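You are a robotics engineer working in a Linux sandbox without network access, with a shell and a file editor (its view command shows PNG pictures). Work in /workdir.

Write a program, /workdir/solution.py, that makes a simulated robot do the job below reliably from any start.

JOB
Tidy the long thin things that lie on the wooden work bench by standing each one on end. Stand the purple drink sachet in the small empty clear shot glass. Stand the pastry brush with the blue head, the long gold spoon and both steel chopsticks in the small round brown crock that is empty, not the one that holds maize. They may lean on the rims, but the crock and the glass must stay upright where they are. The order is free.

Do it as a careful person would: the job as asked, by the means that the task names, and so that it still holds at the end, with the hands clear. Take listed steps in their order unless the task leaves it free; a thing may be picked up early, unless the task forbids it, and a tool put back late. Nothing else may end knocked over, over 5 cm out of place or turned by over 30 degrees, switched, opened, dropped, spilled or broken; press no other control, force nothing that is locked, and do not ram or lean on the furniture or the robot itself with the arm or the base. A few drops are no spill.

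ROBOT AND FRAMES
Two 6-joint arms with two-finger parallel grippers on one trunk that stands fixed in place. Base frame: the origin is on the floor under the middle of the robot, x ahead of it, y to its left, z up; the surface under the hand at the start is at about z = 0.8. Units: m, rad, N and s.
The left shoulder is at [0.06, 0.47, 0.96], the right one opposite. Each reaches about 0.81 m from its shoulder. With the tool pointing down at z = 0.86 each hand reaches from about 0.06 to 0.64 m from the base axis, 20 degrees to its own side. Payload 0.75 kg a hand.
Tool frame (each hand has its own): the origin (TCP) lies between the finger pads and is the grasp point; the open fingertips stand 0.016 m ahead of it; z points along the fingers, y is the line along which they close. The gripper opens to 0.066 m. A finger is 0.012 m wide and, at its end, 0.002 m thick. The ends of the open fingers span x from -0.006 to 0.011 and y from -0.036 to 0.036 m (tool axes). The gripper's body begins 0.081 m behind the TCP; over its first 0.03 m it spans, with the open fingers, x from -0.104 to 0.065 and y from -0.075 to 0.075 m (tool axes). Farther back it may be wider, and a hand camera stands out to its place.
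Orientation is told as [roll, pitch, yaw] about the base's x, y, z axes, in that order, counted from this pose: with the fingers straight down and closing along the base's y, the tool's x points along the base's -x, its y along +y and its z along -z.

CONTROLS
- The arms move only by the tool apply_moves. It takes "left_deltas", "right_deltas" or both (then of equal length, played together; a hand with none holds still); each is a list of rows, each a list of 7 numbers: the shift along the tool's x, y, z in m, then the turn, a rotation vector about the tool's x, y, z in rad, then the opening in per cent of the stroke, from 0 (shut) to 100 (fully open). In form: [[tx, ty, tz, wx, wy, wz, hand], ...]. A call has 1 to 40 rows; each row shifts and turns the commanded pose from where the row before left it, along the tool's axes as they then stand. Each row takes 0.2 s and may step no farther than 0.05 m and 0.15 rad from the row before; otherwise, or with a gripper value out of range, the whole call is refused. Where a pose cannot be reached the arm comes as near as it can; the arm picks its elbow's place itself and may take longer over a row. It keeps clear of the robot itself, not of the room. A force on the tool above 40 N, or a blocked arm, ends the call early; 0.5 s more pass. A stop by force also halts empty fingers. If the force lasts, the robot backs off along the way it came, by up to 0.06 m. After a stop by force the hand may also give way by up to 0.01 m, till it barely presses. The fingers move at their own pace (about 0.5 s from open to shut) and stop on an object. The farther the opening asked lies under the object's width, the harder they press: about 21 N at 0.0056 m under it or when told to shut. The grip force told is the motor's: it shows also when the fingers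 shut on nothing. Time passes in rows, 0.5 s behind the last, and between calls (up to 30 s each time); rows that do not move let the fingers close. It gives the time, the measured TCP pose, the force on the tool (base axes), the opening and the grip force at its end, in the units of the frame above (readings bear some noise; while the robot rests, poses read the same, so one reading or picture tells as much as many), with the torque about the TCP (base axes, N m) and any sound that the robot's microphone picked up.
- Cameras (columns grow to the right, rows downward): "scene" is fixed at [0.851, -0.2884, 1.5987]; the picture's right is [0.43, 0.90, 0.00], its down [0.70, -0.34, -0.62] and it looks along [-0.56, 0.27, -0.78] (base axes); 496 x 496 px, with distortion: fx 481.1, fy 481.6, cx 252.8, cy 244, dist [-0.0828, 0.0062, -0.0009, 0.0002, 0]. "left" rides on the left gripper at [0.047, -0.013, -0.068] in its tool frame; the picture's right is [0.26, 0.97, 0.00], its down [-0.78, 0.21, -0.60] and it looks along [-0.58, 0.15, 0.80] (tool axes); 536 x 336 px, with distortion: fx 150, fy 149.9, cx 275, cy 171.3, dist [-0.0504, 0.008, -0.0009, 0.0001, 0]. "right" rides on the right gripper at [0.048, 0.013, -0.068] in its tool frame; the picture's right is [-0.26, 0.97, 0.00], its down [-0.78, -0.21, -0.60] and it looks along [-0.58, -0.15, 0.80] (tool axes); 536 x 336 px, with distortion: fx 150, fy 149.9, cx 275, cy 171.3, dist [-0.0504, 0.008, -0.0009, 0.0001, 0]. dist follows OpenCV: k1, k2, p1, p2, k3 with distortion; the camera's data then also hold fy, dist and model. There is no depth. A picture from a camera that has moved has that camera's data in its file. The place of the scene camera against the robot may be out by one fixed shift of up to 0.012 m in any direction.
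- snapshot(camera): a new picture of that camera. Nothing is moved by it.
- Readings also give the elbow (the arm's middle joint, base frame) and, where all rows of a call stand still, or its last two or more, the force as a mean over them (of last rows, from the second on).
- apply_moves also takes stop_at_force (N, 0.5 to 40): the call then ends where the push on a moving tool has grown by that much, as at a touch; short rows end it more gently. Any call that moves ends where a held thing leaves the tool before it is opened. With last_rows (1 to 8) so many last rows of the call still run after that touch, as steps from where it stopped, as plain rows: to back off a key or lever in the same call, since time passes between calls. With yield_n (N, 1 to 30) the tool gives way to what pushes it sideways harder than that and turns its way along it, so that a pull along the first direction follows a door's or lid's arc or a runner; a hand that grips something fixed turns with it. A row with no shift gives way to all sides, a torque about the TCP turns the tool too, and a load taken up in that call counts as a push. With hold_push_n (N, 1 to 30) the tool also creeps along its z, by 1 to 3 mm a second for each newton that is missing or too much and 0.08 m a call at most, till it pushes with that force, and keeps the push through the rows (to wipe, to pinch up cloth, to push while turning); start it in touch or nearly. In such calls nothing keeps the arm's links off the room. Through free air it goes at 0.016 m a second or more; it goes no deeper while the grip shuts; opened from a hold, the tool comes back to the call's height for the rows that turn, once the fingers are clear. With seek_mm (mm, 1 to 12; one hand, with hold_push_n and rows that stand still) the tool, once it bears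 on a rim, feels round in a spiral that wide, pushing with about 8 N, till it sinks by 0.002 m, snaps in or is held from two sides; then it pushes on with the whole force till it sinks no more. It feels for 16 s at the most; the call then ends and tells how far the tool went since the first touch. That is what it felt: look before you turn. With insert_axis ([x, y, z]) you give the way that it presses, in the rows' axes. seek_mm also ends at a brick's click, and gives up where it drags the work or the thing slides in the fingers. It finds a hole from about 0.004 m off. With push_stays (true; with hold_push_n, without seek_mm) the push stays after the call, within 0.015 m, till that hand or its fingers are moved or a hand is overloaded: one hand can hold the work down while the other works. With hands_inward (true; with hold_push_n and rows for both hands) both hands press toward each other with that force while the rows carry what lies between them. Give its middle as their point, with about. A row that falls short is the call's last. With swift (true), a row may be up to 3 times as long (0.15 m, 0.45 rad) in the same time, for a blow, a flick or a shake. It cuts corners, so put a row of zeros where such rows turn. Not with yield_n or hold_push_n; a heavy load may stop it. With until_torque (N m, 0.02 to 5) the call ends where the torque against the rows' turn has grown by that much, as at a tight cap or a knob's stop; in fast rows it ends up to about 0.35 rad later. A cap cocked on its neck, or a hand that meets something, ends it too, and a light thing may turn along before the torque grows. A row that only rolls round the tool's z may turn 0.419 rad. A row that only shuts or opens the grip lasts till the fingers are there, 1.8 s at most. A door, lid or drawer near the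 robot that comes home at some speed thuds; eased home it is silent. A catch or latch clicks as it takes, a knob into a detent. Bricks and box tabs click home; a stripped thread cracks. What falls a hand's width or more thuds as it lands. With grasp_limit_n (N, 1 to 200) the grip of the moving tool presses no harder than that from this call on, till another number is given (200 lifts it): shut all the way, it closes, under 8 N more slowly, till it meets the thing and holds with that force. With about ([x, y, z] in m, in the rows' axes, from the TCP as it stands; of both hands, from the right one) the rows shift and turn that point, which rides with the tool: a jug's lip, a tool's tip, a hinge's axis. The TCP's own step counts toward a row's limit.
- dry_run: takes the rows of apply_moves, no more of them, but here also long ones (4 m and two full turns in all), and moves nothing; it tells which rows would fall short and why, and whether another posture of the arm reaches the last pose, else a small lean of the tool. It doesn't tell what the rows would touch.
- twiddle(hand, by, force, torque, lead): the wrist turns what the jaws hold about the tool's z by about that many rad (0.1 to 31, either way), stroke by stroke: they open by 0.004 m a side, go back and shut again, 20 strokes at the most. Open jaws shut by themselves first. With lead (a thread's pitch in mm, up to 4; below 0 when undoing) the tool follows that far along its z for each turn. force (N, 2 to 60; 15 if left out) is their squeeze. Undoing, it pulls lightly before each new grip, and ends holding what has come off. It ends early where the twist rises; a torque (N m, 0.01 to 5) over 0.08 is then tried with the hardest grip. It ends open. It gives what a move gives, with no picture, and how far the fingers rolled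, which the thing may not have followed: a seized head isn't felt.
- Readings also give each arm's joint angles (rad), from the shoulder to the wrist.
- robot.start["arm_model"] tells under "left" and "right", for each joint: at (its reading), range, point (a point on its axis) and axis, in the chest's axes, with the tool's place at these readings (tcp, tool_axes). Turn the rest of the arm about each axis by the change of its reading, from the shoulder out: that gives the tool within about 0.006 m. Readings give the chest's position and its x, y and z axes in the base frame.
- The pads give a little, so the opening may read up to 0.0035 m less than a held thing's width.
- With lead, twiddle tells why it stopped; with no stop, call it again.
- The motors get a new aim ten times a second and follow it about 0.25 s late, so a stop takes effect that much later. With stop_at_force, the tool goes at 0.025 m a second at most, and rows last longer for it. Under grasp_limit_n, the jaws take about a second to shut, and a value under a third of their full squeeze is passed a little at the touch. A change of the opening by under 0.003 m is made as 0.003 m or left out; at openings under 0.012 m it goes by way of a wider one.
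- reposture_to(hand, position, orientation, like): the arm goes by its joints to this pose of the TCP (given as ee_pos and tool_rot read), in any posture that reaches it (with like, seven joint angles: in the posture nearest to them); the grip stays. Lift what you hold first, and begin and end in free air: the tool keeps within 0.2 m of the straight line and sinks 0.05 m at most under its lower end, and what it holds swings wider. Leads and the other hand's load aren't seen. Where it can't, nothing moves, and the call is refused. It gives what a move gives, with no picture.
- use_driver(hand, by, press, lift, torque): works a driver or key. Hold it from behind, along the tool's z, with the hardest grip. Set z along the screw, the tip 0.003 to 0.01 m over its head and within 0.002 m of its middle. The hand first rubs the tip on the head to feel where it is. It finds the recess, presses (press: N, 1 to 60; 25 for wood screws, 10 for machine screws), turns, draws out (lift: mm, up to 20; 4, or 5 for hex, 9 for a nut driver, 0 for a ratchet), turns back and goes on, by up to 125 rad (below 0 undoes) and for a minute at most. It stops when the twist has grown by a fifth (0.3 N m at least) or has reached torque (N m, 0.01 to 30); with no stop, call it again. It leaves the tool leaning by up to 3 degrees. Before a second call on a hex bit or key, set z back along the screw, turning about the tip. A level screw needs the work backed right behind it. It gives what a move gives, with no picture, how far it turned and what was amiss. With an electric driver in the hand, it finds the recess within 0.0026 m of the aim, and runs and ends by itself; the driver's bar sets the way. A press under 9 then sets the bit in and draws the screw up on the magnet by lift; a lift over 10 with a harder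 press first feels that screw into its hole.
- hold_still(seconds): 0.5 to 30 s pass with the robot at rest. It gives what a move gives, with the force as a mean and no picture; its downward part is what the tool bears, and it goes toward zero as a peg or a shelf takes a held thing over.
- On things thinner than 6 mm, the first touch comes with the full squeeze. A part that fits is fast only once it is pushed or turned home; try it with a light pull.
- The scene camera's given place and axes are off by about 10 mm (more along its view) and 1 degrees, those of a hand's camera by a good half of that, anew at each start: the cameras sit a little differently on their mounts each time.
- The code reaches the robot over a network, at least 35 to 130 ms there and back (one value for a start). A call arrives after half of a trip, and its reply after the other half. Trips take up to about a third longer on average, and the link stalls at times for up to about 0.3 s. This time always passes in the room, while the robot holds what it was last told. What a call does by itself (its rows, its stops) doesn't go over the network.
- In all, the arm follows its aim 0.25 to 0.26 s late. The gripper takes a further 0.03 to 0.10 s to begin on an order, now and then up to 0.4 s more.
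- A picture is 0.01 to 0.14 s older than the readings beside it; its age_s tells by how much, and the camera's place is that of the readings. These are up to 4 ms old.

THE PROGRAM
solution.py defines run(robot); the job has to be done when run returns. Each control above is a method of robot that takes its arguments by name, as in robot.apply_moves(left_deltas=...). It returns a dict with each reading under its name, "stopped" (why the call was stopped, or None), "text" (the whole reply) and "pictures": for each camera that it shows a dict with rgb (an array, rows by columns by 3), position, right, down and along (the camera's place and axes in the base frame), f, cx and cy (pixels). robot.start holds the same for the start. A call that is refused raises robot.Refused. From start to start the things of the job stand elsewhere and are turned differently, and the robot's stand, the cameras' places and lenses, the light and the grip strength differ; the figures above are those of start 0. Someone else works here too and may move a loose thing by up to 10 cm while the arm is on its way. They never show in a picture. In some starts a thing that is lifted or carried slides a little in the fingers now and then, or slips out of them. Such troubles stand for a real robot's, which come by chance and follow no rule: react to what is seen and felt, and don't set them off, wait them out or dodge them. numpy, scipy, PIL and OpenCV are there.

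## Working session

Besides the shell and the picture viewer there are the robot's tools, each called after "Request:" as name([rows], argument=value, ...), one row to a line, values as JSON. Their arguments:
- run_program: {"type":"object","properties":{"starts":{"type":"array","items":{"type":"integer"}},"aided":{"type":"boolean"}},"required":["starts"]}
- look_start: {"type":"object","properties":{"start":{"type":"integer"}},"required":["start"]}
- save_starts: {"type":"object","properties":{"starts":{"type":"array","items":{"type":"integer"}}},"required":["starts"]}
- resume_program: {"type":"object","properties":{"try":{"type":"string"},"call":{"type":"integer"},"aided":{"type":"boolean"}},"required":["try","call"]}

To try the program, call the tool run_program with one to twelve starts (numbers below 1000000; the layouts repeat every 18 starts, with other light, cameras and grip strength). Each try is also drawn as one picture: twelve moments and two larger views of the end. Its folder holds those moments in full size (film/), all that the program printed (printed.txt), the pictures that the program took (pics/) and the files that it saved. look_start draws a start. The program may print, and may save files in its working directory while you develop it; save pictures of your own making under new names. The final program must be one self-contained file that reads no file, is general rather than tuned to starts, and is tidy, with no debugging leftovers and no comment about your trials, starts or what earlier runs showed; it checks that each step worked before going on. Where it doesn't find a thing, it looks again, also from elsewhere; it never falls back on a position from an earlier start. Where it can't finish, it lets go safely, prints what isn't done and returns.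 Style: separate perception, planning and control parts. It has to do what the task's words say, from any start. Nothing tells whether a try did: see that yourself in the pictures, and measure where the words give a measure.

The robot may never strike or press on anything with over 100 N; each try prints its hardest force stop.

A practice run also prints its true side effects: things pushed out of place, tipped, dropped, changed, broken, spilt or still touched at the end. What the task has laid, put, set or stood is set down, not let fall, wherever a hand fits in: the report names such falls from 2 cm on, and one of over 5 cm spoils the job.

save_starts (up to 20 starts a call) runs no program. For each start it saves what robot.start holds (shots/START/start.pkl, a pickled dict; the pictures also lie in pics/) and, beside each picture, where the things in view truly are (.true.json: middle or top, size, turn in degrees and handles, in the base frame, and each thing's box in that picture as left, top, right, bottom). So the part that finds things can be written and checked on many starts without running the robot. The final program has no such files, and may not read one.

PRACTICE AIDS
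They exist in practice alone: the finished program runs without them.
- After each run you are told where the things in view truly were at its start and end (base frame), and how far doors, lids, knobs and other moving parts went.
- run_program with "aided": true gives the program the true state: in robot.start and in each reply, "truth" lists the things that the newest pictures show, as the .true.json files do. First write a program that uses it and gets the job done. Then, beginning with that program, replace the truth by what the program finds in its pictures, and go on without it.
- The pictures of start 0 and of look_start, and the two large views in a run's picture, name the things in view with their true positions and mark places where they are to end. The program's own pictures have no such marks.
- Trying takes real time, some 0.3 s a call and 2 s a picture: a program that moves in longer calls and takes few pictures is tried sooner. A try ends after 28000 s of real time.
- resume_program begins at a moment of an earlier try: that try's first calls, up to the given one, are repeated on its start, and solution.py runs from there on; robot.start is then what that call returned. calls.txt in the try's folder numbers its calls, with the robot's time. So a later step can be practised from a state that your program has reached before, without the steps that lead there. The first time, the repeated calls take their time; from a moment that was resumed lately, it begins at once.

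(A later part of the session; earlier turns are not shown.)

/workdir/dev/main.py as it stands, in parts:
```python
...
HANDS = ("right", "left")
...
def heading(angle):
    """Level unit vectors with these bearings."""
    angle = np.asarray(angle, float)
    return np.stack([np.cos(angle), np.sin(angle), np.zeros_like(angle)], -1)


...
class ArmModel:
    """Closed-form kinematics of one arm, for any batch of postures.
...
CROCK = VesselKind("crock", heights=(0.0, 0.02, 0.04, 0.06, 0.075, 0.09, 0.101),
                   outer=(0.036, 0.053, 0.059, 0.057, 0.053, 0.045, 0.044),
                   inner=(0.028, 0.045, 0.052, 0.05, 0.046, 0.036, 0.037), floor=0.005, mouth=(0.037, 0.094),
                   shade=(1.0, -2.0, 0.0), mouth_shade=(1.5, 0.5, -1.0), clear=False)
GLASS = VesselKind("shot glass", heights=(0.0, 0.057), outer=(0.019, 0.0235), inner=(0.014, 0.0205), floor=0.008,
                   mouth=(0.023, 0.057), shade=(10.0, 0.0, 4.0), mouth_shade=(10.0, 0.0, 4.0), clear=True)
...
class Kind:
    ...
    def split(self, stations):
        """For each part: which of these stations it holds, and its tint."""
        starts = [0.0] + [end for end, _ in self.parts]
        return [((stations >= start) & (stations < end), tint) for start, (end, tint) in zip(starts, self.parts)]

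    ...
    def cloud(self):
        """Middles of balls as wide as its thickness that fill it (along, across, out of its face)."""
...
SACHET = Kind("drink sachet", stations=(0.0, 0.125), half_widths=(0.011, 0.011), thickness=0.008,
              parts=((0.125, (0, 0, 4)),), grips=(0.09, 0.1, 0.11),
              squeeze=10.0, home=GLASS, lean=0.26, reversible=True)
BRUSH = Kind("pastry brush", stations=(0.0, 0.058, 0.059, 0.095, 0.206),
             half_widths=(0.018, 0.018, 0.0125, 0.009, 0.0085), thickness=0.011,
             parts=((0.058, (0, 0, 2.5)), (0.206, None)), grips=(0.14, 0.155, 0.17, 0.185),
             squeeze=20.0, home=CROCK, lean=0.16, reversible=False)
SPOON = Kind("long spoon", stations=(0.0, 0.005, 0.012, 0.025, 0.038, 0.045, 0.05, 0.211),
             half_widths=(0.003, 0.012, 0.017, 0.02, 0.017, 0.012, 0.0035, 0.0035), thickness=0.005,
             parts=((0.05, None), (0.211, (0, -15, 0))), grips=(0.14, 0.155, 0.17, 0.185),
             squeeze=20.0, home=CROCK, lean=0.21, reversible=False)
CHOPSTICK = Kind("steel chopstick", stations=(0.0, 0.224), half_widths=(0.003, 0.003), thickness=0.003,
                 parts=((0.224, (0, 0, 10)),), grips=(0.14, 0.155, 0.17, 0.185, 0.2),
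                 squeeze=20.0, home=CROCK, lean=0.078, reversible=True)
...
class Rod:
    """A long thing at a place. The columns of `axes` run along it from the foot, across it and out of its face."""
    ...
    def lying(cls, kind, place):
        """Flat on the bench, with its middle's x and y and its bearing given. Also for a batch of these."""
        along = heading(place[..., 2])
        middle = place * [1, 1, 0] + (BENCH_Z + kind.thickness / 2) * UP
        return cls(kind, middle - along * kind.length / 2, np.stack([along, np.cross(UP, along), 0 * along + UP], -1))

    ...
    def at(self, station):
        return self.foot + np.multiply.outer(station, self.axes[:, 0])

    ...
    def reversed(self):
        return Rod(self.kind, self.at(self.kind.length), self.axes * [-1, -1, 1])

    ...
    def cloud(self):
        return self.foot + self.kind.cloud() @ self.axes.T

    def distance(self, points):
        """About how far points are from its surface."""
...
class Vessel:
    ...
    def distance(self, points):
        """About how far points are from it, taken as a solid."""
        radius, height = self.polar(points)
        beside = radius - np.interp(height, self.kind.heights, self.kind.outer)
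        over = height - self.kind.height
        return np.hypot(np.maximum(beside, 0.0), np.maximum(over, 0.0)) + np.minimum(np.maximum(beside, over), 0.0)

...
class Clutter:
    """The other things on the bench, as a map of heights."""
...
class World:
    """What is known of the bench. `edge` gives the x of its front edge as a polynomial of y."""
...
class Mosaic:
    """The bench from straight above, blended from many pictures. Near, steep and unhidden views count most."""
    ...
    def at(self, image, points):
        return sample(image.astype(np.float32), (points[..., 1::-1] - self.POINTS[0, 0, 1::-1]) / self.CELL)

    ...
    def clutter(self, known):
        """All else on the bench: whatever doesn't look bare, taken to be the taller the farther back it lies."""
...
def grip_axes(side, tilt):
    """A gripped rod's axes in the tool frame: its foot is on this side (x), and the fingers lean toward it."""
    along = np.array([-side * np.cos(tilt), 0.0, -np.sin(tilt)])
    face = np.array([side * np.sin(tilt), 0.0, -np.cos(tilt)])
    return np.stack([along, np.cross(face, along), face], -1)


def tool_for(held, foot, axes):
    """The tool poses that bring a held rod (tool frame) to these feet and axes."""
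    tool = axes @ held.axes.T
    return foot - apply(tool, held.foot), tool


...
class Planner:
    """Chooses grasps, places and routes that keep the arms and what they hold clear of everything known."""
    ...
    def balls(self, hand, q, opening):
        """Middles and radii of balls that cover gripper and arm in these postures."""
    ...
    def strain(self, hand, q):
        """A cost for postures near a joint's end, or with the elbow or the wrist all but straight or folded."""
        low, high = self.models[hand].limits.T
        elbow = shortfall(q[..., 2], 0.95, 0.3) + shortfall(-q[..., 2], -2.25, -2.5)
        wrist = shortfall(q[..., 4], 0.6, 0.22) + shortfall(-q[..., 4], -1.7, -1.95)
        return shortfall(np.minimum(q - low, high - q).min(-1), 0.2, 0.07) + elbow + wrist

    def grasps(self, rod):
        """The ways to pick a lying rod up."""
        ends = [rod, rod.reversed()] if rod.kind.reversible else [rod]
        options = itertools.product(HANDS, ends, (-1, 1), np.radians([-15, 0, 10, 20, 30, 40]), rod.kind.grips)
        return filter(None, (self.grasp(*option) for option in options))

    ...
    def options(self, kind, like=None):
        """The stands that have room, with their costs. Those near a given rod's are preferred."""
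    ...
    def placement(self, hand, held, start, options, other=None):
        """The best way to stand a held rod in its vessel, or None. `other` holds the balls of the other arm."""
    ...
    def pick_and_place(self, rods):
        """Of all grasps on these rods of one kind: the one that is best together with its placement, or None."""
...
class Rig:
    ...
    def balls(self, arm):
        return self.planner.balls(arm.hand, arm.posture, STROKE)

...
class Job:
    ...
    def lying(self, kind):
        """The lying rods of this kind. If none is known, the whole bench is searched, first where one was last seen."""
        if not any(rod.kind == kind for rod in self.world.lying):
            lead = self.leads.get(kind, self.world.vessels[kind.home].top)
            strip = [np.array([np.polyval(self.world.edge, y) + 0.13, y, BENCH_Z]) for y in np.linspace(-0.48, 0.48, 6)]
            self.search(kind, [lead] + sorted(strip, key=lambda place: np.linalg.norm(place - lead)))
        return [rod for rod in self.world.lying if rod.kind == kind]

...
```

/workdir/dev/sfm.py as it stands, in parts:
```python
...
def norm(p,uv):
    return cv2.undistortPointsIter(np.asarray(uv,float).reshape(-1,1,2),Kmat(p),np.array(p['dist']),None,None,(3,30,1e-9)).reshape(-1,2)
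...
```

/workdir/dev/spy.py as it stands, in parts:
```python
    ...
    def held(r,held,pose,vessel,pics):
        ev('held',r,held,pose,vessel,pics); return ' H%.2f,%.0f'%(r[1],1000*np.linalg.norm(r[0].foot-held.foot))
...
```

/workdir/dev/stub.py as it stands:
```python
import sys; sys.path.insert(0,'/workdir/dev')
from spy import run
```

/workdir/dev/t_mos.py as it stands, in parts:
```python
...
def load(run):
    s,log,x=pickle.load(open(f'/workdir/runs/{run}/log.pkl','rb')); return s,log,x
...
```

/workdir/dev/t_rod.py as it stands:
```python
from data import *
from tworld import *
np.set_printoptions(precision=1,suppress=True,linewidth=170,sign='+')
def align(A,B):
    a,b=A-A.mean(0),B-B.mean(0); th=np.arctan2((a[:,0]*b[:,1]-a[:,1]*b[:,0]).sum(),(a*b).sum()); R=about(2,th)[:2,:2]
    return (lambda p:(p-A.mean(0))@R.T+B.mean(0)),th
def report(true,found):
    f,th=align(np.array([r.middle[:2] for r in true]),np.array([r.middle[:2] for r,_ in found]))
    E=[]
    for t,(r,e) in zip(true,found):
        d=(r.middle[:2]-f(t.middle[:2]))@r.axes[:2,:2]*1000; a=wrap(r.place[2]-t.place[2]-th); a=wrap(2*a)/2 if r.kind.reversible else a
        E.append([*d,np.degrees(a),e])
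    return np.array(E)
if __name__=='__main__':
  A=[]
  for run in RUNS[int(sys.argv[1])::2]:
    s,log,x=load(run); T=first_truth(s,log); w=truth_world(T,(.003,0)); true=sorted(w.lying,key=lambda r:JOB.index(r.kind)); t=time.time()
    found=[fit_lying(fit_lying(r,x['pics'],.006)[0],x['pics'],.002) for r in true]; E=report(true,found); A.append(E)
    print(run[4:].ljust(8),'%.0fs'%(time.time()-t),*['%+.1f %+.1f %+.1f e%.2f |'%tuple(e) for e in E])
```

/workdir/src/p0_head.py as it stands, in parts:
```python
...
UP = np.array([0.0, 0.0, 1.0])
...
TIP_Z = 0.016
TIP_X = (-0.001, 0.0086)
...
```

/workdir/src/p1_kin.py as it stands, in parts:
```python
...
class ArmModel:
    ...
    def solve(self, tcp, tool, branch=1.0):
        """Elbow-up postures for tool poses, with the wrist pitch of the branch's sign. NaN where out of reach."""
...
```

```bash
cd /workdir; cp dev/main.py /workdir/dev/solution_013.py; cp dev/stub.py solution.py; cat dev/rec.py; cat dev/t_log.py; cat dev/t_rel.py; awk 'NR>=165 && NR<=260' runs/013_start302/calls.txt | awk '{printf "%s:%s:%s ", $1,$2,substr($4,1,1)}'
```

```text
import pickle,time
class Rec:
    """Dev proxy: logs every call and reply."""
    def __init__(s,robot): s.r=robot; s.start=robot.start; s.Refused=robot.Refused; s.log=[]; s.truth=robot.start.get('truth'); s.last=robot.start
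    def __getattr__(s,name):
        f=getattr(s.r,name)
        def call(**k):
            try: r=f(**k)
            except s.Refused as e: s.log.append((name,k,{'refused':str(e)})); raise
            s.log.append((name,k,dict(r)))
            if r.get('truth'): s.truth=r['truth']
            if 'left_ee_pos' in r: s.last=r
            return r
        return call
    def save(s,extra=None): pickle.dump((dict(s.start),s.log,extra),open('log.pkl','wb'))
from t_mos import *
s,log,x=load(sys.argv[1]); a,b=int(sys.argv[2]),int(sys.argv[3]); h=sys.argv[4] if len(sys.argv)>4 else 'right'
for i,(n,k,r) in enumerate(log):
    if a<=i<b:
        kk={q:(len(v) if 'deltas' in q else v) for q,v in k.items() if q not in('like','orientation','position')}
        if 'refused' in r: print(i,n,kk,r); continue
        print(i,n[:5],kk,'t%.1f'%r.get('time',0),r.get(h+'_ee_pos'),r.get(h+'_ft_force'),r.get(h+'_opening'),r.get(h+'_grip_force'),r.get('stopped'),r.get('sound',''))
from t_held import *
import glob,os
def tr(log,i):
    while not log[i][2].get('truth'): i-=1
    return log[i][2]['truth']
def desc(t,c):
    a=t.axes[:,0]; f=t.foot; rim=t.at_height(0.8+0.094)
    return 'lean %2.0f foot r%3.0f z%3.0f rim r%3.0f brg %4.0f'%(np.degrees(np.arccos(a[2])),1000*(f[:2]-c)@unit(a[:2]),1000*(f[2]-.8),1000*np.linalg.norm(rim[:2]-c),np.degrees(np.arctan2(a[1],a[0])))
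name=sys.argv[1]
for run in sys.argv[2:]:
  for d in sorted(glob.glob('/workdir/runs/%s*'%run)):
    s,log,x=load(os.path.basename(d)); c=None
    for e in x['ev']:
        if e[0]=='plan': g=e[3]
        if e[0]=='standing' and name in e[4].kind.name:
            (new,evd),old,v,pics=e[3:]; n=e[1]
            k=max(i for i in range(n) if log[i][0]=='apply_moves' and 0.002<log[i][2][g.hand+'_opening']<2*old.kind.half_width(g.station)+0.002 and log[i][2][g.hand+'_grip_force']>5)
            cs=[t for i in range(k) for t in log[i][2].get('truth') or [] if t['name'] in('small crock',)]
            c=np.array(cs[-1]['centre'][:2])
            ts=[actual(tr(log,i),old) for i in (k,k+2,n-1)]
            if not all(ts): continue
            tw=np.degrees(np.arccos(-unit(old.axes[:2,2])@unit(old.axes[:2,0])))
            print(os.path.basename(d)[-3:],g.hand[0],'tw%3.0f'%tw,'|',desc(ts[0],c),'|',desc(ts[1],c),'|',desc(ts[2],c),'| fit %.0f'%np.degrees(np.arccos(new.axes[2,0])))
165:341.8:a 166:342.6:a 167:344.7:a 168:344.8:s 169:346.5:a 170:350.4:a 171:354.9:a 172:356.2:a 173:357.6:a 174:358.8:a 175:359.7:a 176:360.5:a 177:361.8:a 178:363.6:a 179:366.8:a 180:370.0:a 181:370.0:s 182:373.6:a 183:373.7:s 184:376.2:a 185:376.3:s 186:380.8:a 187:383.6:a 188:383.6:s 189:385.7:a 190:385.7:s 191:388.1:a 192:388.2:s 193:396.9:a 194:400.5:a 195:400.5:s 196:401.9:a 197:403.1:a 198:404.1:a 199:404.9:a 200:405.7:a 201:408.5:a 202:408.6:s 203:410.4:a 204:419.4:a 205:421.3:a 206:422.4:a 207:422.4:s 208:424.4:a 209:425.6:a 210:427.5:a 211:428.7:a 212:429.9:a 213:431.2:a 214:432.6:a 215:433.8:a 216:436.6:a 217:437.7:a 218:441.3:a 219:445.1:a 220:446.9:a 221:457.2:a 222:458.8:a 223:460.1:a 224:461.1:a 225:462.3:a 226:463.2:a 227:464.2:a 228:464.9:a 229:466.3:a 230:468.1:a 231:471.2:a 232:474.4:a 233:474.5:s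 234:478.2:a 235:478.3:s 236:480.7:a 237:480.8:s 238:485.2:a 239:488.2:a 240:488.2:s 241:490.3:a 242:490.4:s 243:492.4:a 244:492.4:s 245:498.8:a 246:503.6:a 247:503.7:s 248:505.1:a 249:506.0:a 250:507.0:a 251:508.1:a 252:509.1:a 253:509.9:a 254:512.0:a 255:512.1:s 256:513.9:a 257:524.2:a 258:526.6:a 259:527.6:a 260:527.6:s 
```

Request:
run_program(starts=[302,293], aided=true)

```text
start 302: the program ran to its end; ended at 614 s after 265 calls; force stops 0; side effects: none; picture: runs/014_start302/film.png
truly, at the start (base frame, m): drink sachet middle [0.466, -0.197, 0.804], turned -55.0 degrees; shot top [0.578, -0.108, 0.808], turned -170.0 degrees; pastry brush middle [0.401, -0.421, 0.806], turned 39.0 degrees; long spoon middle [0.5, 0.359, 0.802], turned -9.0 degrees; steel chopstick middle [0.45, -0.28, 0.802], turned -180.0 degrees; steel chopstick middle [0.46, 0.117, 0.802], turned -44.0 degrees; small crock middle [0.453, -0.044, 0.851], turned -13.0 degrees; rice wine bowl middle [0.63, 0.092, 0.823], turned 90.0 degrees; small glass middle [0.577, -0.108, 0.828], turned -170.0 degrees; soybean measuring cup middle [0.635, 0.22, 0.85], turned -90.0 degrees; steel cup middle [0.655, -0.04, 0.839], turned 90.0 degrees; tea cup middle [0.675, -0.13, 0.833], turned 90.0 degrees; stone mortar middle [0.665, -0.27, 0.843], turned 90.0 degrees
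truly, at the end (base frame, m): drink sachet middle [0.587, -0.093, 0.867], turned 54.0 degrees; shot top [0.578, -0.107, 0.808], turned -169.0 degrees; pastry brush middle [0.484, -0.033, 0.907], turned -167.0 degrees; crock top [0.453, -0.044, 0.805], turned -13.0 degrees; long spoon middle [0.416, -0.039, 0.908], turned 1.0 degrees; steel chopstick middle [0.462, -0.007, 0.917], turned 77.0 degrees; steel chopstick middle [0.435, -0.014, 0.898], turned -70.0 degrees; garlic clove middle [0.604, -0.425, 0.81], turned 90.0 degrees; side dish plate middle [0.62, -0.425, 0.81], turned 90.0 degrees; garlic clove middle [0.628, -0.425, 0.81], turned 90.0 degrees; hand vacuum middle [0.536, 0.75, 0.821], turned -180.0 degrees
truly, parts that move: hand vacuum power button slides from 0 (shut) to 2 (open) mm: -0 at the start, -0 to -0 on the way, -0 at the end
cal 1 cr0.53/0.12 gl0.25/0.12 sa0.54 br0.51 sp0.45 ch0.73 ch0.69
[45] sache r-1 t0 s110 l15 A0.47 g19.9 H0.58,16 H0.64,7 H0.59,16 H0.62,7 gl0.18/0.11Setback with the drink sachet: it keeps moving in the fingers.
 sa0.52
[90] sache r-1 t10 s90 l15 A0.47 g20.3 H0.67,6 H0.69,6 H0.56,7 S0.44,22deg
[120] brush r+1 t0 s185 l9 A0.66 g16.8 H0.64,17 H0.66,17 H0.74,19 S0.73,13deg
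[148] spoon l-1 t10 s170 l12 A0.61 g7.0 H0.52,4 H0.59,4 H0.61,2 S0.60,13deg
[174] chops r+1 t0 s200 l4 A0.64 g4.7 H0.62,16 H0.61,14 H0.73,18 S0.73,5deg
[202] chops l-1 t10 s200 l4 A0.80 g4.7 H0.64,2 H0.61,24 S0.56,8deg br0.15 sp0.34 sp0.27 sp0.25 sp0.14 ch0.26 sa0.40 sa0.11Done: each thing was seen to stand in its vessel.
cpu 119

start 293: the program ran to its end; ended at 578 s after 256 calls; force stops 0; side effects: none; picture: runs/014_start293/film.png
truly, at the start (base frame, m): drink sachet middle [0.516, -0.102, 0.804], turned -105.0 degrees; shot top [0.628, 0.072, 0.808], turned -92.0 degrees; pastry brush middle [0.49, -0.256, 0.806], turned -17.0 degrees; long spoon middle [0.413, 0.423, 0.802], turned 116.0 degrees; steel chopstick middle [0.5, -0.18, 0.802], turned -180.0 degrees; steel chopstick middle [0.444, 0.271, 0.802], turned -12.0 degrees; small crock middle [0.495, 0.146, 0.851], turned -103.0 degrees; small glass middle [0.628, 0.071, 0.828], turned -92.0 degrees; soybean measuring cup middle [0.685, 0.32, 0.85], turned -90.0 degrees; rice wine bowl middle [0.68, 0.192, 0.823], turned 90.0 degrees
truly, at the end (base frame, m): drink sachet middle [0.593, -0.087, 0.804], turned -102.0 degrees; shot top [0.628, 0.072, 0.808], turned -92.0 degrees; pastry brush middle [0.486, 0.113, 0.907], turned 73.0 degrees; crock top [0.495, 0.146, 0.805], turned -103.0 degrees; long spoon middle [0.503, 0.182, 0.907], turned -102.0 degrees; steel chopstick middle [0.461, 0.135, 0.916], turned -145.0 degrees; steel chopstick middle [0.529, 0.155, 0.917], turned -161.0 degrees
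cal 1 cr0.47/0.13 gl0.19/0.12 sa0.57 br0.47 sp0.48 ch0.74 ch0.68
[45] sache r+1 t20 s110 l15 A0.01Setback with the drink sachet: it no longer lies where it was seen.
 sa0.52Setback with the drink sachet: no way was found to take it and stand it.
 sa0.50Setback with the drink sachet: no way was found to take it and stand it.
 sa0.48Setback with the drink sachet: no way was found to take it and stand it.

[67] brush r+1 t0 s140 l9 A0.69 g15.9 H0.70,2 H0.72,0 S0.75,13deg
[88] spoon l+1 t20 s140 l12 A0.57 g6.9 H0.64,4 H0.65,5 H0.64,2 S0.71,15deg
[114] chops l-1 t10 s200 l4 A0.79 g4.5 H0.80,2 H0.79,2 S0.76,5deg
[139] chops r-1 t0 s185 l4 A0.73 g4.5 H0.76,19 H0.74,20 H0.73,19 S0.73,6deg br0.07 sp0.08 ch0.13 sa0.50Setback with the drink sachet: no way was found to take it and stand it.
 sa0.50Setback with the drink sachet: no way was found to take it and stand it.
 sa0.47Setback with the drink sachet: no way was found to take it and stand it.
 sa0.50Setback with the drink sachet: no way was found to take it and stand it.
 br0.09 sp0.09 ch0.10 sa0.48Setback with the drink sachet: no way was found to take it and stand it.
 sa0.49Setback with the drink sachet: no way was found to take it and stand it.
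 sa0.49Setback with the drink sachet: no way was found to take it and stand it.
 sa0.49Setback with the drink sachet: no way was found to take it and stand it.
 br0.05 sp0.18 ch0.14Not done: a drink sachet doesn't stand in the shot glass.
cpu 163
```

```bash
cd /workdir; cat solution.py | head -3; ls runs | tail -5; cat dev/t_mos.py dev/t_held.py | head -70
```

```text
import sys; sys.path.insert(0,'/workdir/dev')
from spy import run
013_start300
013_start301
013_start302
014_start293
014_start302
from t_ortho import *
def load(run):
    s,log,x=pickle.load(open(f'/workdir/runs/{run}/log.pkl','rb')); return s,log,x
if __name__=='__main__':
    ims=[]
    for run in sys.argv[1:]:
        s,log,x=load(run); cal=x['cal']; pics=x['pics']
        for h in HANDS: v=cal.values[h]; print(h,np.degrees(v[:6]),v[6:9]*1000,np.degrees(v[9:]))
        G=grid(); acc=0;W=1e-9
        for p in pics:
            u=p.project(G); d=np.linalg.norm(G-p.place,axis=-1)
            w=(sample(p.free.astype(np.float32),u)>.99)*((p.place[2]-.8)/d**2)**4
            acc=acc+sample(p.rgb,u)*w[...,None]; W=W+w
        im=(acc/W[...,None]).astype(np.uint8); draw_truth(im,int(run.split('start')[1])); ims.append(im)
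    cv2.imwrite('pics/a.png',np.vstack(ims)[...,::-1])
from t_rod import *
np.set_printoptions(precision=0,suppress=True,linewidth=170)
def actual(T,rod):
    c=[t for t in T or [] if t['name']==rod.kind.name and 'centre' in t]
    if not c: return None
    t=min(c,key=lambda t:np.linalg.norm(t['centre']-rod.middle))
    h=heading(np.radians(t['yaw'])); el=np.radians(t['tilt']); A=max([s*h*np.cos(el)+u*UP*np.sin(el) for s in(1,-1) for u in(1,-1)],key=lambda a:a@rod.axes[:,0])
    N=unit(np.cross(A,rod.axes[:,1])); return Rod(rod.kind,t['centre']-A*rod.kind.length/2,np.stack([A,np.cross(N,A),N],-1))
if __name__=='__main__':
  s,log,x=load(sys.argv[1]); a,b=map(int,sys.argv[2:4]); ims=[]
  for e in x['ev']:
    if e[0]=='held' and a<=e[1]<=b:
        (new,evd),old,pose,v,pics=e[3:]; t=actual(e[2],old.placed(*pose)); piv=lambda r:np.degrees(np.arctan2(r.axes[2,0],np.abs(r.axes[0,0])))
        sight=unit(old.placed(*pose).foot-pics[1].place)@pose[1]
        print(e[1],old.kind.name[-5:],'%.2f'%evd,'old',old.foot*1000,'%.1f'%piv(old),'new',new.foot*1000,'%.1f'%piv(new),*(('true',t.seen_from(*pose).foot*1000,'%.1f'%piv(t.seen_from(*pose))) if t else ()),'sight',sight*100)
        im=pics[1].rgb.copy(); draw_rod(im,pics[1],new.placed(*pose)); draw_rod(im,pics[1],old.placed(*pose),col=(255,0,0)); ims.append(im)
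  tile(ims[:6],3,'/workdir/pics/a.png')
```

View /workdir/runs/014_start293/film.png

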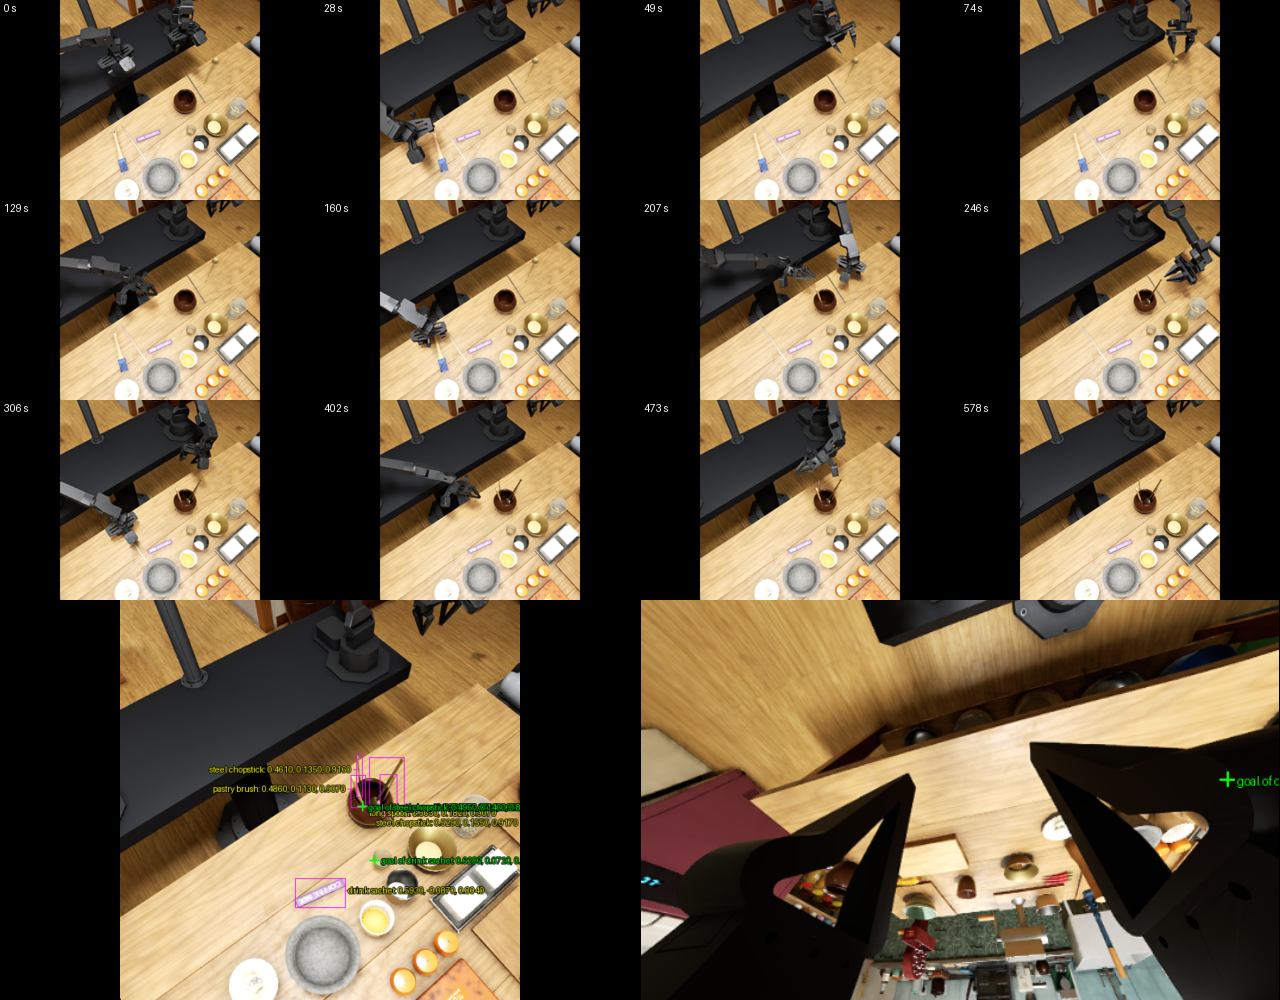

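```bash
cd /workdir/dev; cat > t_nw.py <<'E'
from t_mos import *
import main
from main import *
s,log,x=load(sys.argv[1])
chest=np.array(s['chest position']),np.array(s['chest axes'])
models={h:ArmModel(s['arm_model'][h],*chest) for h in HANDS}
print({h:m.shoulder for h,m in models.items()}, models['right'].upper,models['right'].fore,models['right'].hand)
ev=[e for e in x['ev'] if e[0]=='found' and e[5]==SACHET]
rod=ev[1][3][0]; known=ev[1][6]
W=World(Clutter(x['clutter'])); W.vessels={t.kind:t for t in known if isinstance(t,Vessel)}; W.lying=[t for t in known if isinstance(t,Rod)]+[rod]
P=Planner(models,W); print(rod.place)
G=list(P.grasps(rod)); print(len(G))
opt=P.options(SACHET)
for g in sorted(G,key=lambda g:g.cost)[:30]:
    p=P.placement(g.hand,g.held,g.posture,opt)
    print(g.hand,-np.sign(g.held.axes[0,0]),'%.0f'%np.degrees(np.arcsin(-g.held.axes[2,0])),g.station,'%.2f'%g.cost,g.rod.axes[:2,0],p and '%.2f'%p.cost)
im=((W.clutter.heights-0.8).clip(0,.2)/.2*255).astype(np.uint8); im=cv2.cvtColor(cv2.resize(im,None,fx=4,fy=4,interpolation=0),cv2.COLOR_GRAY2BGR)
px=lambda p:(int((p[1]-Clutter.Y[0])/Clutter.CELL*4),int((p[0]-Clutter.X[0])/Clutter.CELL*4))
for r in W.lying: cv2.line(im,px(r.foot),px(r.at(r.kind.length)),(0,0,255),2)
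for v in W.vessels.values(): cv2.circle(im,px(v.centre),int(max(v.kind.outer)/Clutter.CELL*4),(0,255,0),1)
cv2.imwrite('/workdir/pics/a.png',im)
E
rm -f ../pics/a.png; python t_nw.py 014_start293
```

```text
{'right': array([ 0.06, -0.47,  0.96]), 'left': array([0.06, 0.47, 0.96])} 0.3058576956690807 0.29996023069733757 0.19982081973608254
[ 0.6  -0.09  1.38]
0
```

View /workdir/pics/a.png

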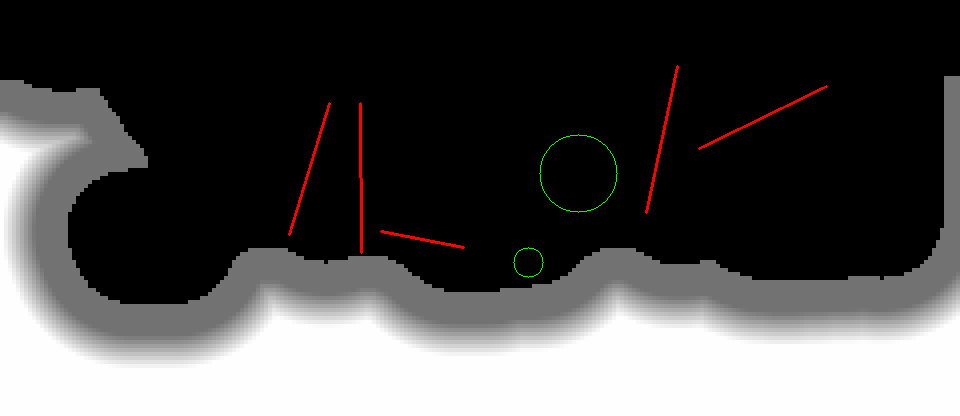

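```bash
cd /workdir/dev; cat >> t_nw.py <<'E'
np.set_printoptions(precision=3,suppress=True,linewidth=170)
for hand,r,side,tilt,st in itertools.product(HANDS,[rod,rod.reversed()],(-1,1),np.radians([0,20,30,40,50]),(0.11,)):
    axes=grip_axes(side,tilt); corner=np.mean(TIP_X) if tilt==0 else TIP_X[int(side*tilt<0)]
    between=np.array([corner,0,TIP_Z])+axes[:,2]*0.004; held=Rod(SACHET,between-axes[:,0]*st,axes)
    tcp,tool=tool_for(held,r.foot,r.axes); q=models[hand].solve(tcp+np.outer([0,.0225,.058],UP),tool)
    if not np.isfinite(q).all(): continue
    m,rad=P.balls(hand,q,0.038); free=P.distance(m)-rad
    print(hand,r.axes[1,0]>0,side,'%.0f'%np.degrees(tilt),q[0],P.strain(hand,q).max(),'%.3f %.3f'%(free[:,:24].min(),free[:,24:].min()),free[0].argmin())
print(models['right'].limits.T)
E
python t_nw.py 014_start293
```

```text
{'right': array([ 0.06, -0.47,  0.96]), 'left': array([0.06, 0.47, 0.96])} 0.3058576956690807 0.29996023069733757 0.19982081973608254
[ 0.6  -0.09  1.38]
0
right False -1 20 [ 0.486 -0.325  0.499  0.291  1.187 -0.972] 0.7469216513093709 -0.017 -0.004 20
right False -1 30 [ 0.438 -0.421  0.739  0.505  0.987 -1.164] 0.172394383513755 -0.014 -0.016 29
right False -1 40 [ 0.391 -0.463  0.896  0.775  0.872 -1.42 ] 0.017994890433501498 -0.014 -0.019 29
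right False -1 50 [ 0.347 -0.468  1.002  1.078  0.84  -1.711] 0.0 -0.014 -0.016 24
right False 1 20 [ 0.476 -0.35   0.557  0.297  1.158  2.15 ] 0.5591715545892366 -0.017 -0.010 21
right False 1 30 [ 0.428 -0.433  0.775  0.515  0.97   1.954] 0.122569503690919 -0.014 -0.019 28
right False 1 40 [ 0.382 -0.466  0.92   0.789  0.862  1.694] 0.00794422231037574 -0.014 -0.019 28
right False 1 50 [ 0.34  -0.465  1.018  1.092  0.837  1.403] 0.0 -0.014 -0.019 28
[[-3.054 -3.19  -0.161 -3.055 -1.833 -3.053]
 [ 3.055 -0.153  2.911  3.054  2.199  3.055]]
```

```bash
cd /workdir/dev; ls ../runs | tr '\n' ' ' | cut -c1-1500; echo; cat > t_dist.py <<'E'
from t_mos import *
import glob,os
np.set_printoptions(precision=3,suppress=True,linewidth=170)
names=('drink sachet','pastry brush','long spoon','steel chopstick','small crock','small glass')
for d in sorted(glob.glob('/workdir/runs/0*')):
    if not os.path.exists(d+'/log.pkl') or int(os.path.basename(d)[:3])<5: continue
    s,log=pickle.load(open(d+'/log.pkl','rb'))[:2]
    first={}; last={}
    seen=[]; out=[]; gripped=set()
    for i,(n,k,r) in enumerate([('s',{},s)]+log):
        T=r.get('truth') or []
        for t in T:
            if t['name'] not in names or 'centre' not in t: continue
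            c=np.array(t['centre']); key=t['name']+(('L' if c[1]>0 else 'R') if 'chop' in t['name'] else '')
            if 'crock' not in key and 'glass' not in key and c[2]>0.812: gripped.add(key)
            if key in gripped: continue
            if key in last and np.linalg.norm(c-last[key][0])>0.012:
                out.append('%s@%d %s d%s |%.3f| dyaw%.0f'%(key[-6:],i,last[key][0][:2],(c-last[key][0])[:2],np.linalg.norm(c-last[key][0]),t['yaw']-last[key][1]))
            last[key]=(c,t['yaw'])
    if out: print(os.path.basename(d),'; '.join(out[:2]))
E
python t_dist.py
```

```text
002_start3 003_start0 004_start0 004_start21 005_start0 005_start6 006_start0 006_start1 007_start0 008_start101 008_start102 008_start103 008_start104 008_start105 008_start106 009_start107 009_start108 009_start109 009_start110 009_start111 009_start112 009_start113 009_start114 010_start201 010_start202 010_start203 010_start204 010_start205 010_start206 011_start201 011_start204 011_start205 011_start206 011_start207 011_start208 011_start209 011_start210 012_start201 012_start211 012_start212 012_start213 012_start214 012_start215 012_start216 012_start217 012_start218 012_start220 013_start293 013_start294 013_start295 013_start296 013_start297 013_start298 013_start299 013_start300 013_start301 013_start302 014_start293 014_start302 
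Traceback (most recent call last):
  File "/workdir/dev/t_dist.py", line 10, in <module>
    for i,(n,k,r) in enumerate([('s',{},s)]+log):
          ^^^^^^^
ValueError: too many values to unpack (expected 3)
```

```bash
cd /workdir/dev; sed -i "s/<5: continue/<8: continue/" t_dist.py; python t_dist.py 2>&1 | cut -c1-200
```

```text
009_start108  brush@86 [ 0.386 -0.351] d[ 0.041 -0.016] |0.044| dyaw0
009_start110  spoon@116 [0.423 0.409] d[0.025 0.053] |0.059| dyaw-1;  spoon@117 [0.448 0.462] d[0.01  0.021] |0.023| dyaw1
009_start113  spoon@107 [0.413 0.423] d[ 0.102 -0.013] |0.103| dyaw6
011_start201  crock@137 [ 0.529 -0.057] d[-0.032 -0.025] |0.041| dyaw-80;  crock@162 [ 0.497 -0.082] d[ 0.004 -0.016] |0.016| dyaw-28
011_start210  spoon@93 [0.438 0.361] d[-0.02   0.064] |0.067| dyaw1
012_start214  spoon@91 [0.399 0.324] d[0.061 0.002] |0.061| dyaw0
012_start216  brush@71 [ 0.376 -0.348] d[ 0.023 -0.097] |0.100| dyaw0
012_start217 sachet@46 [ 0.444 -0.189] d[-0.055  0.026] |0.061| dyaw-2
014_start293 sachet@47 [ 0.516 -0.102] d[0.077 0.015] |0.078| dyaw3
```

```bash
cd /workdir/dev; cat > t_mc.py <<'E'
"""Monte Carlo: move each rod by 4..10 cm, see if a plan exists."""
from t_mos import *
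import main,glob,os,time
from main import *
np.set_printoptions(precision=3,suppress=True,linewidth=170)
def worlds():
    if os.path.exists('/tmp/worlds.pkl'): return pickle.load(open('/tmp/worlds.pkl','rb'))
    out={}
    for d in sorted(glob.glob('/workdir/runs/01[12]*')):
        n=int(d.split('start')[1])%18
        s,log,x=load(os.path.basename(d))
        f=[e for e in x['ev'] if e[0]=='found'][:5]
        known=f[4][6]+[f[4][3][0]]
        m=Mosaic(x['pics'])
        out[n]=dict(name=os.path.basename(d),arm=s['arm_model'],chest=(np.array(s['chest position']),np.array(s['chest axes'])),edge=m.edge,heights=m.clutter(known).heights,
                    vessels=[(t.kind.name,t.centre) for t in known if isinstance(t,Vessel)],rods=[(t.kind.name,t.place) for t in known if isinstance(t,Rod)])
    pickle.dump(out,open('/tmp/worlds.pkl','wb')); return out
K={k.name:k for k in (SACHET,BRUSH,SPOON,CHOPSTICK,CROCK,GLASS)}
def make(w):
    W=World(Clutter(w['heights']),w['edge']); W.vessels={K[n]:Vessel(K[n],c) for n,c in w['vessels']}; W.lying=[Rod.lying(K[n],p) for n,p in w['rods']]
    return W,Planner({h:ArmModel(w['arm'][h],*w['chest']) for h in HANDS},W)
def cases(w,W,rng,count):
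    base=list(W.lying)
    for k,rod in enumerate(base):
        n=0
        for _ in range(200):
            if n>=count: break
            r=Rod.lying(rod.kind,rod.place+rng.uniform(.04,.1)*heading(rng.uniform(0,7)))
            c=r.cloud()
            if (c[:,0]-np.polyval(W.edge,c[:,1])).min()<0.0: continue
            if min(t.distance(c).min() for t in [*W.vessels.values(),*[b for b in base if b is not rod]])<0.008: continue
            if W.clutter.distance(c-[0.012,0,0]).min()<=0: continue
            n+=1; W.lying=[r]+base[k+1:]
            yield k,r
    W.lying=base
if __name__=='__main__':
    rng=np.random.default_rng(1); bad=[]; tot=Counter()
    for n,w in sorted(worlds().items()):
        W,P=make(w)
        for k,r in cases(w,W,rng,int(sys.argv[1])):
            tot[r.kind.name]+=1
            if P.pick_and_place([r]) is None:
                g=len(list(P.grasps(r))); bad.append((n,k,r.place)); print(n,r.kind.name[-6:],r.place,'grasps',g,flush=True)
    print(tot,len(bad)); pickle.dump(bad,open('/tmp/bad.pkl','wb'))
E
time python t_mc.py 8
```

```text
0 sachet [ 0.507 -0.144  0.061] grasps 0
0 sachet [ 0.508 -0.246  0.061] grasps 0
0 sachet [ 0.473 -0.206  0.061] grasps 0
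1 sachet [ 0.54  -0.156  0.299] grasps 0
1 sachet [ 0.486 -0.123  0.299] grasps 0
6 pstick [0.501 0.078 0.885] grasps 0
8 sachet [ 0.526 -0.079  3.005] grasps 0
8 sachet [ 0.517 -0.069  3.005] grasps 0
8 sachet [ 0.544 -0.076  3.005] grasps 0
10 pstick [ 0.545 -0.266  1.734] grasps 0
10 pstick [ 0.562 -0.114  1.734] grasps 0
10 pstick [ 0.553 -0.166  1.734] grasps 0
10 pstick [ 0.544 -0.276  1.734] grasps 0
11 pstick [0.579 0.287 1.556] grasps 0
11 pstick [0.584 0.268 1.556] grasps 0
11 pstick [0.584 0.308 1.556] grasps 0
11 pstick [0.563 0.379 1.556] grasps 0
11 pstick [0.559 0.277 1.556] grasps 0
12  brush [ 0.515 -0.336  0.903] grasps 0
15  brush [ 0.394 -0.479 -2.348] grasps 0
Counter({'steel chopstick': 264, 'drink sachet': 136, 'pastry brush': 136, 'long spoon': 136}) 20
real	2m46.750s
user	2m43.804s
sys	0m1.254s
```

```bash
cd /workdir/dev; cat > t_mc2.py <<'E'
from t_mc import *
def cases2(w,W,rng,count):
    base=list(W.lying)
    for k,rod in enumerate(base[:3]):
        n=0
        for _ in range(300):
            if n>=count: break
            r=Rod.lying(rod.kind,rod.place+rng.uniform(.04,.1)*heading(rng.uniform(0,7))+[0,0,rng.normal()*.04])
            c=r.cloud()
            if (c[:,0]-np.polyval(W.edge,c[:,1])).min()<0.0: continue
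            if min(t.distance(c).min() for t in [*W.vessels.values(),*[b for b in base if b is not rod]])<0.008: continue
            if W.clutter.distance(c-[0.02,0,0]).min()<=0: continue
            n+=1; W.lying=[r]
            yield k,r
    W.lying=base
if __name__=='__main__':
    rng=np.random.default_rng(1); bad=[]; tot=Counter()
    for n,w in sorted(worlds().items()):
        W,P=make(w)
        for k,r in cases2(w,W,rng,int(sys.argv[1])):
            tot[r.kind.name]+=1
            if P.pick_and_place([r]) is None:
                g=len(list(P.grasps(r))); bad.append((n,r.kind.name,r.place)); c=r.cloud()
                print(n,r.kind.name[-6:],r.place,'grasps',g,'clutter %.3f'%W.clutter.distance(c).min(),'vessel %.3f'%min(v.distance(c).min() for v in W.vessels.values()),flush=True)
    print(tot,len(bad)); pickle.dump(bad,open('/tmp/bad.pkl','wb'))
E
time python t_mc2.py 30
```

```text
0 sachet [ 0.561 -0.141  0.049] grasps 0 clutter 0.000 vessel 0.016
0 sachet [ 0.507 -0.144  0.061] grasps 0 clutter 0.029 vessel 0.017
0 sachet [ 0.545 -0.144  0.07 ] grasps 0 clutter 0.003 vessel 0.019
0 sachet [ 0.483 -0.145  0.08 ] grasps 0 clutter 0.051 vessel 0.015
0 sachet [ 0.509 -0.142  0.034] grasps 1 clutter 0.027 vessel 0.015
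0 sachet [ 0.5   -0.147  0.028] grasps 0 clutter 0.035 vessel 0.018
0 sachet [ 0.552 -0.153  0.059] grasps 0 clutter 0.000 vessel 0.028
0 sachet [ 0.499 -0.16   0.176] grasps 0 clutter 0.032 vessel 0.027
0 sachet [ 0.564 -0.141 -0.004] grasps 0 clutter 0.000 vessel 0.015
1 sachet [ 0.468 -0.128  0.336] grasps 0 clutter 0.079 vessel 0.016
1 sachet [ 0.527 -0.146  0.293] grasps 1 clutter 0.022 vessel 0.049
1 sachet [ 0.51  -0.139  0.318] grasps 0 clutter 0.039 vessel 0.039
1 sachet [ 0.508 -0.13   0.3  ] grasps 0 clutter 0.048 vessel 0.029
1 sachet [ 0.54  -0.146  0.308] grasps 1 clutter 0.009 vessel 0.056
1 sachet [ 0.486 -0.132  0.293] grasps 0 clutter 0.061 vessel 0.024
1 sachet [ 0.512 -0.139  0.293] grasps 0 clutter 0.039 vessel 0.039
3 sachet [ 0.534 -0.2    2.519] grasps 0 clutter 0.000 vessel 0.013
8 sachet [ 0.551 -0.071  2.954] grasps 0 clutter 0.035 vessel 0.057
8 sachet [ 0.498 -0.066  3.061] grasps 0 clutter 0.083 vessel 0.044
8 sachet [ 0.491 -0.059  2.991] grasps 0 clutter 0.094 vessel 0.034
8 sachet [ 0.521 -0.066  3.057] grasps 0 clutter 0.065 vessel 0.046
8 sachet [ 0.492 -0.049  3.027] grasps 0 clutter 0.097 vessel 0.025
12  brush [ 0.513 -0.402  0.882] grasps 0 clutter 0.000 vessel 0.131
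12  brush [ 0.528 -0.338  0.924] grasps 0 clutter 0.000 vessel 0.072
12  brush [ 0.509 -0.377  0.89 ] grasps 0 clutter 0.003 vessel 0.105
12  brush [ 0.521 -0.349  0.875] grasps 0 clutter 0.000 vessel 0.083
12  brush [ 0.508 -0.423  0.926] grasps 0 clutter 0.000 vessel 0.148
12  brush [ 0.51  -0.333  0.926] grasps 0 clutter 0.003 vessel 0.060
12  brush [ 0.52  -0.391  0.893] grasps 0 clutter 0.000 vessel 0.121
12  brush [ 0.518 -0.328  0.842] grasps 0 clutter 0.000 vessel 0.065
14 sachet [ 0.536 -0.17   2.167] grasps 2 clutter 0.005 vessel 0.037
15  brush [ 0.473 -0.48  -2.326] grasps 0 clutter 0.000 vessel 0.256
15  brush [ 0.487 -0.473 -2.4  ] grasps 0 clutter 0.000 vessel 0.257
15  brush [ 0.491 -0.471 -2.385] grasps 0 clutter 0.000 vessel 0.256
15  brush [ 0.441 -0.486 -2.419] grasps 0 clutter 0.003 vessel 0.265
15  spoon [ 0.534  0.38  -1.592] grasps 0 clutter 0.051 vessel 0.256
17 sachet [ 0.556 -0.142  0.002] grasps 0 clutter 0.000 vessel 0.009
Counter({'drink sachet': 510, 'pastry brush': 510, 'long spoon': 510}) 37
real	4m30.872s
user	4m26.660s
sys	0m0.998s
```

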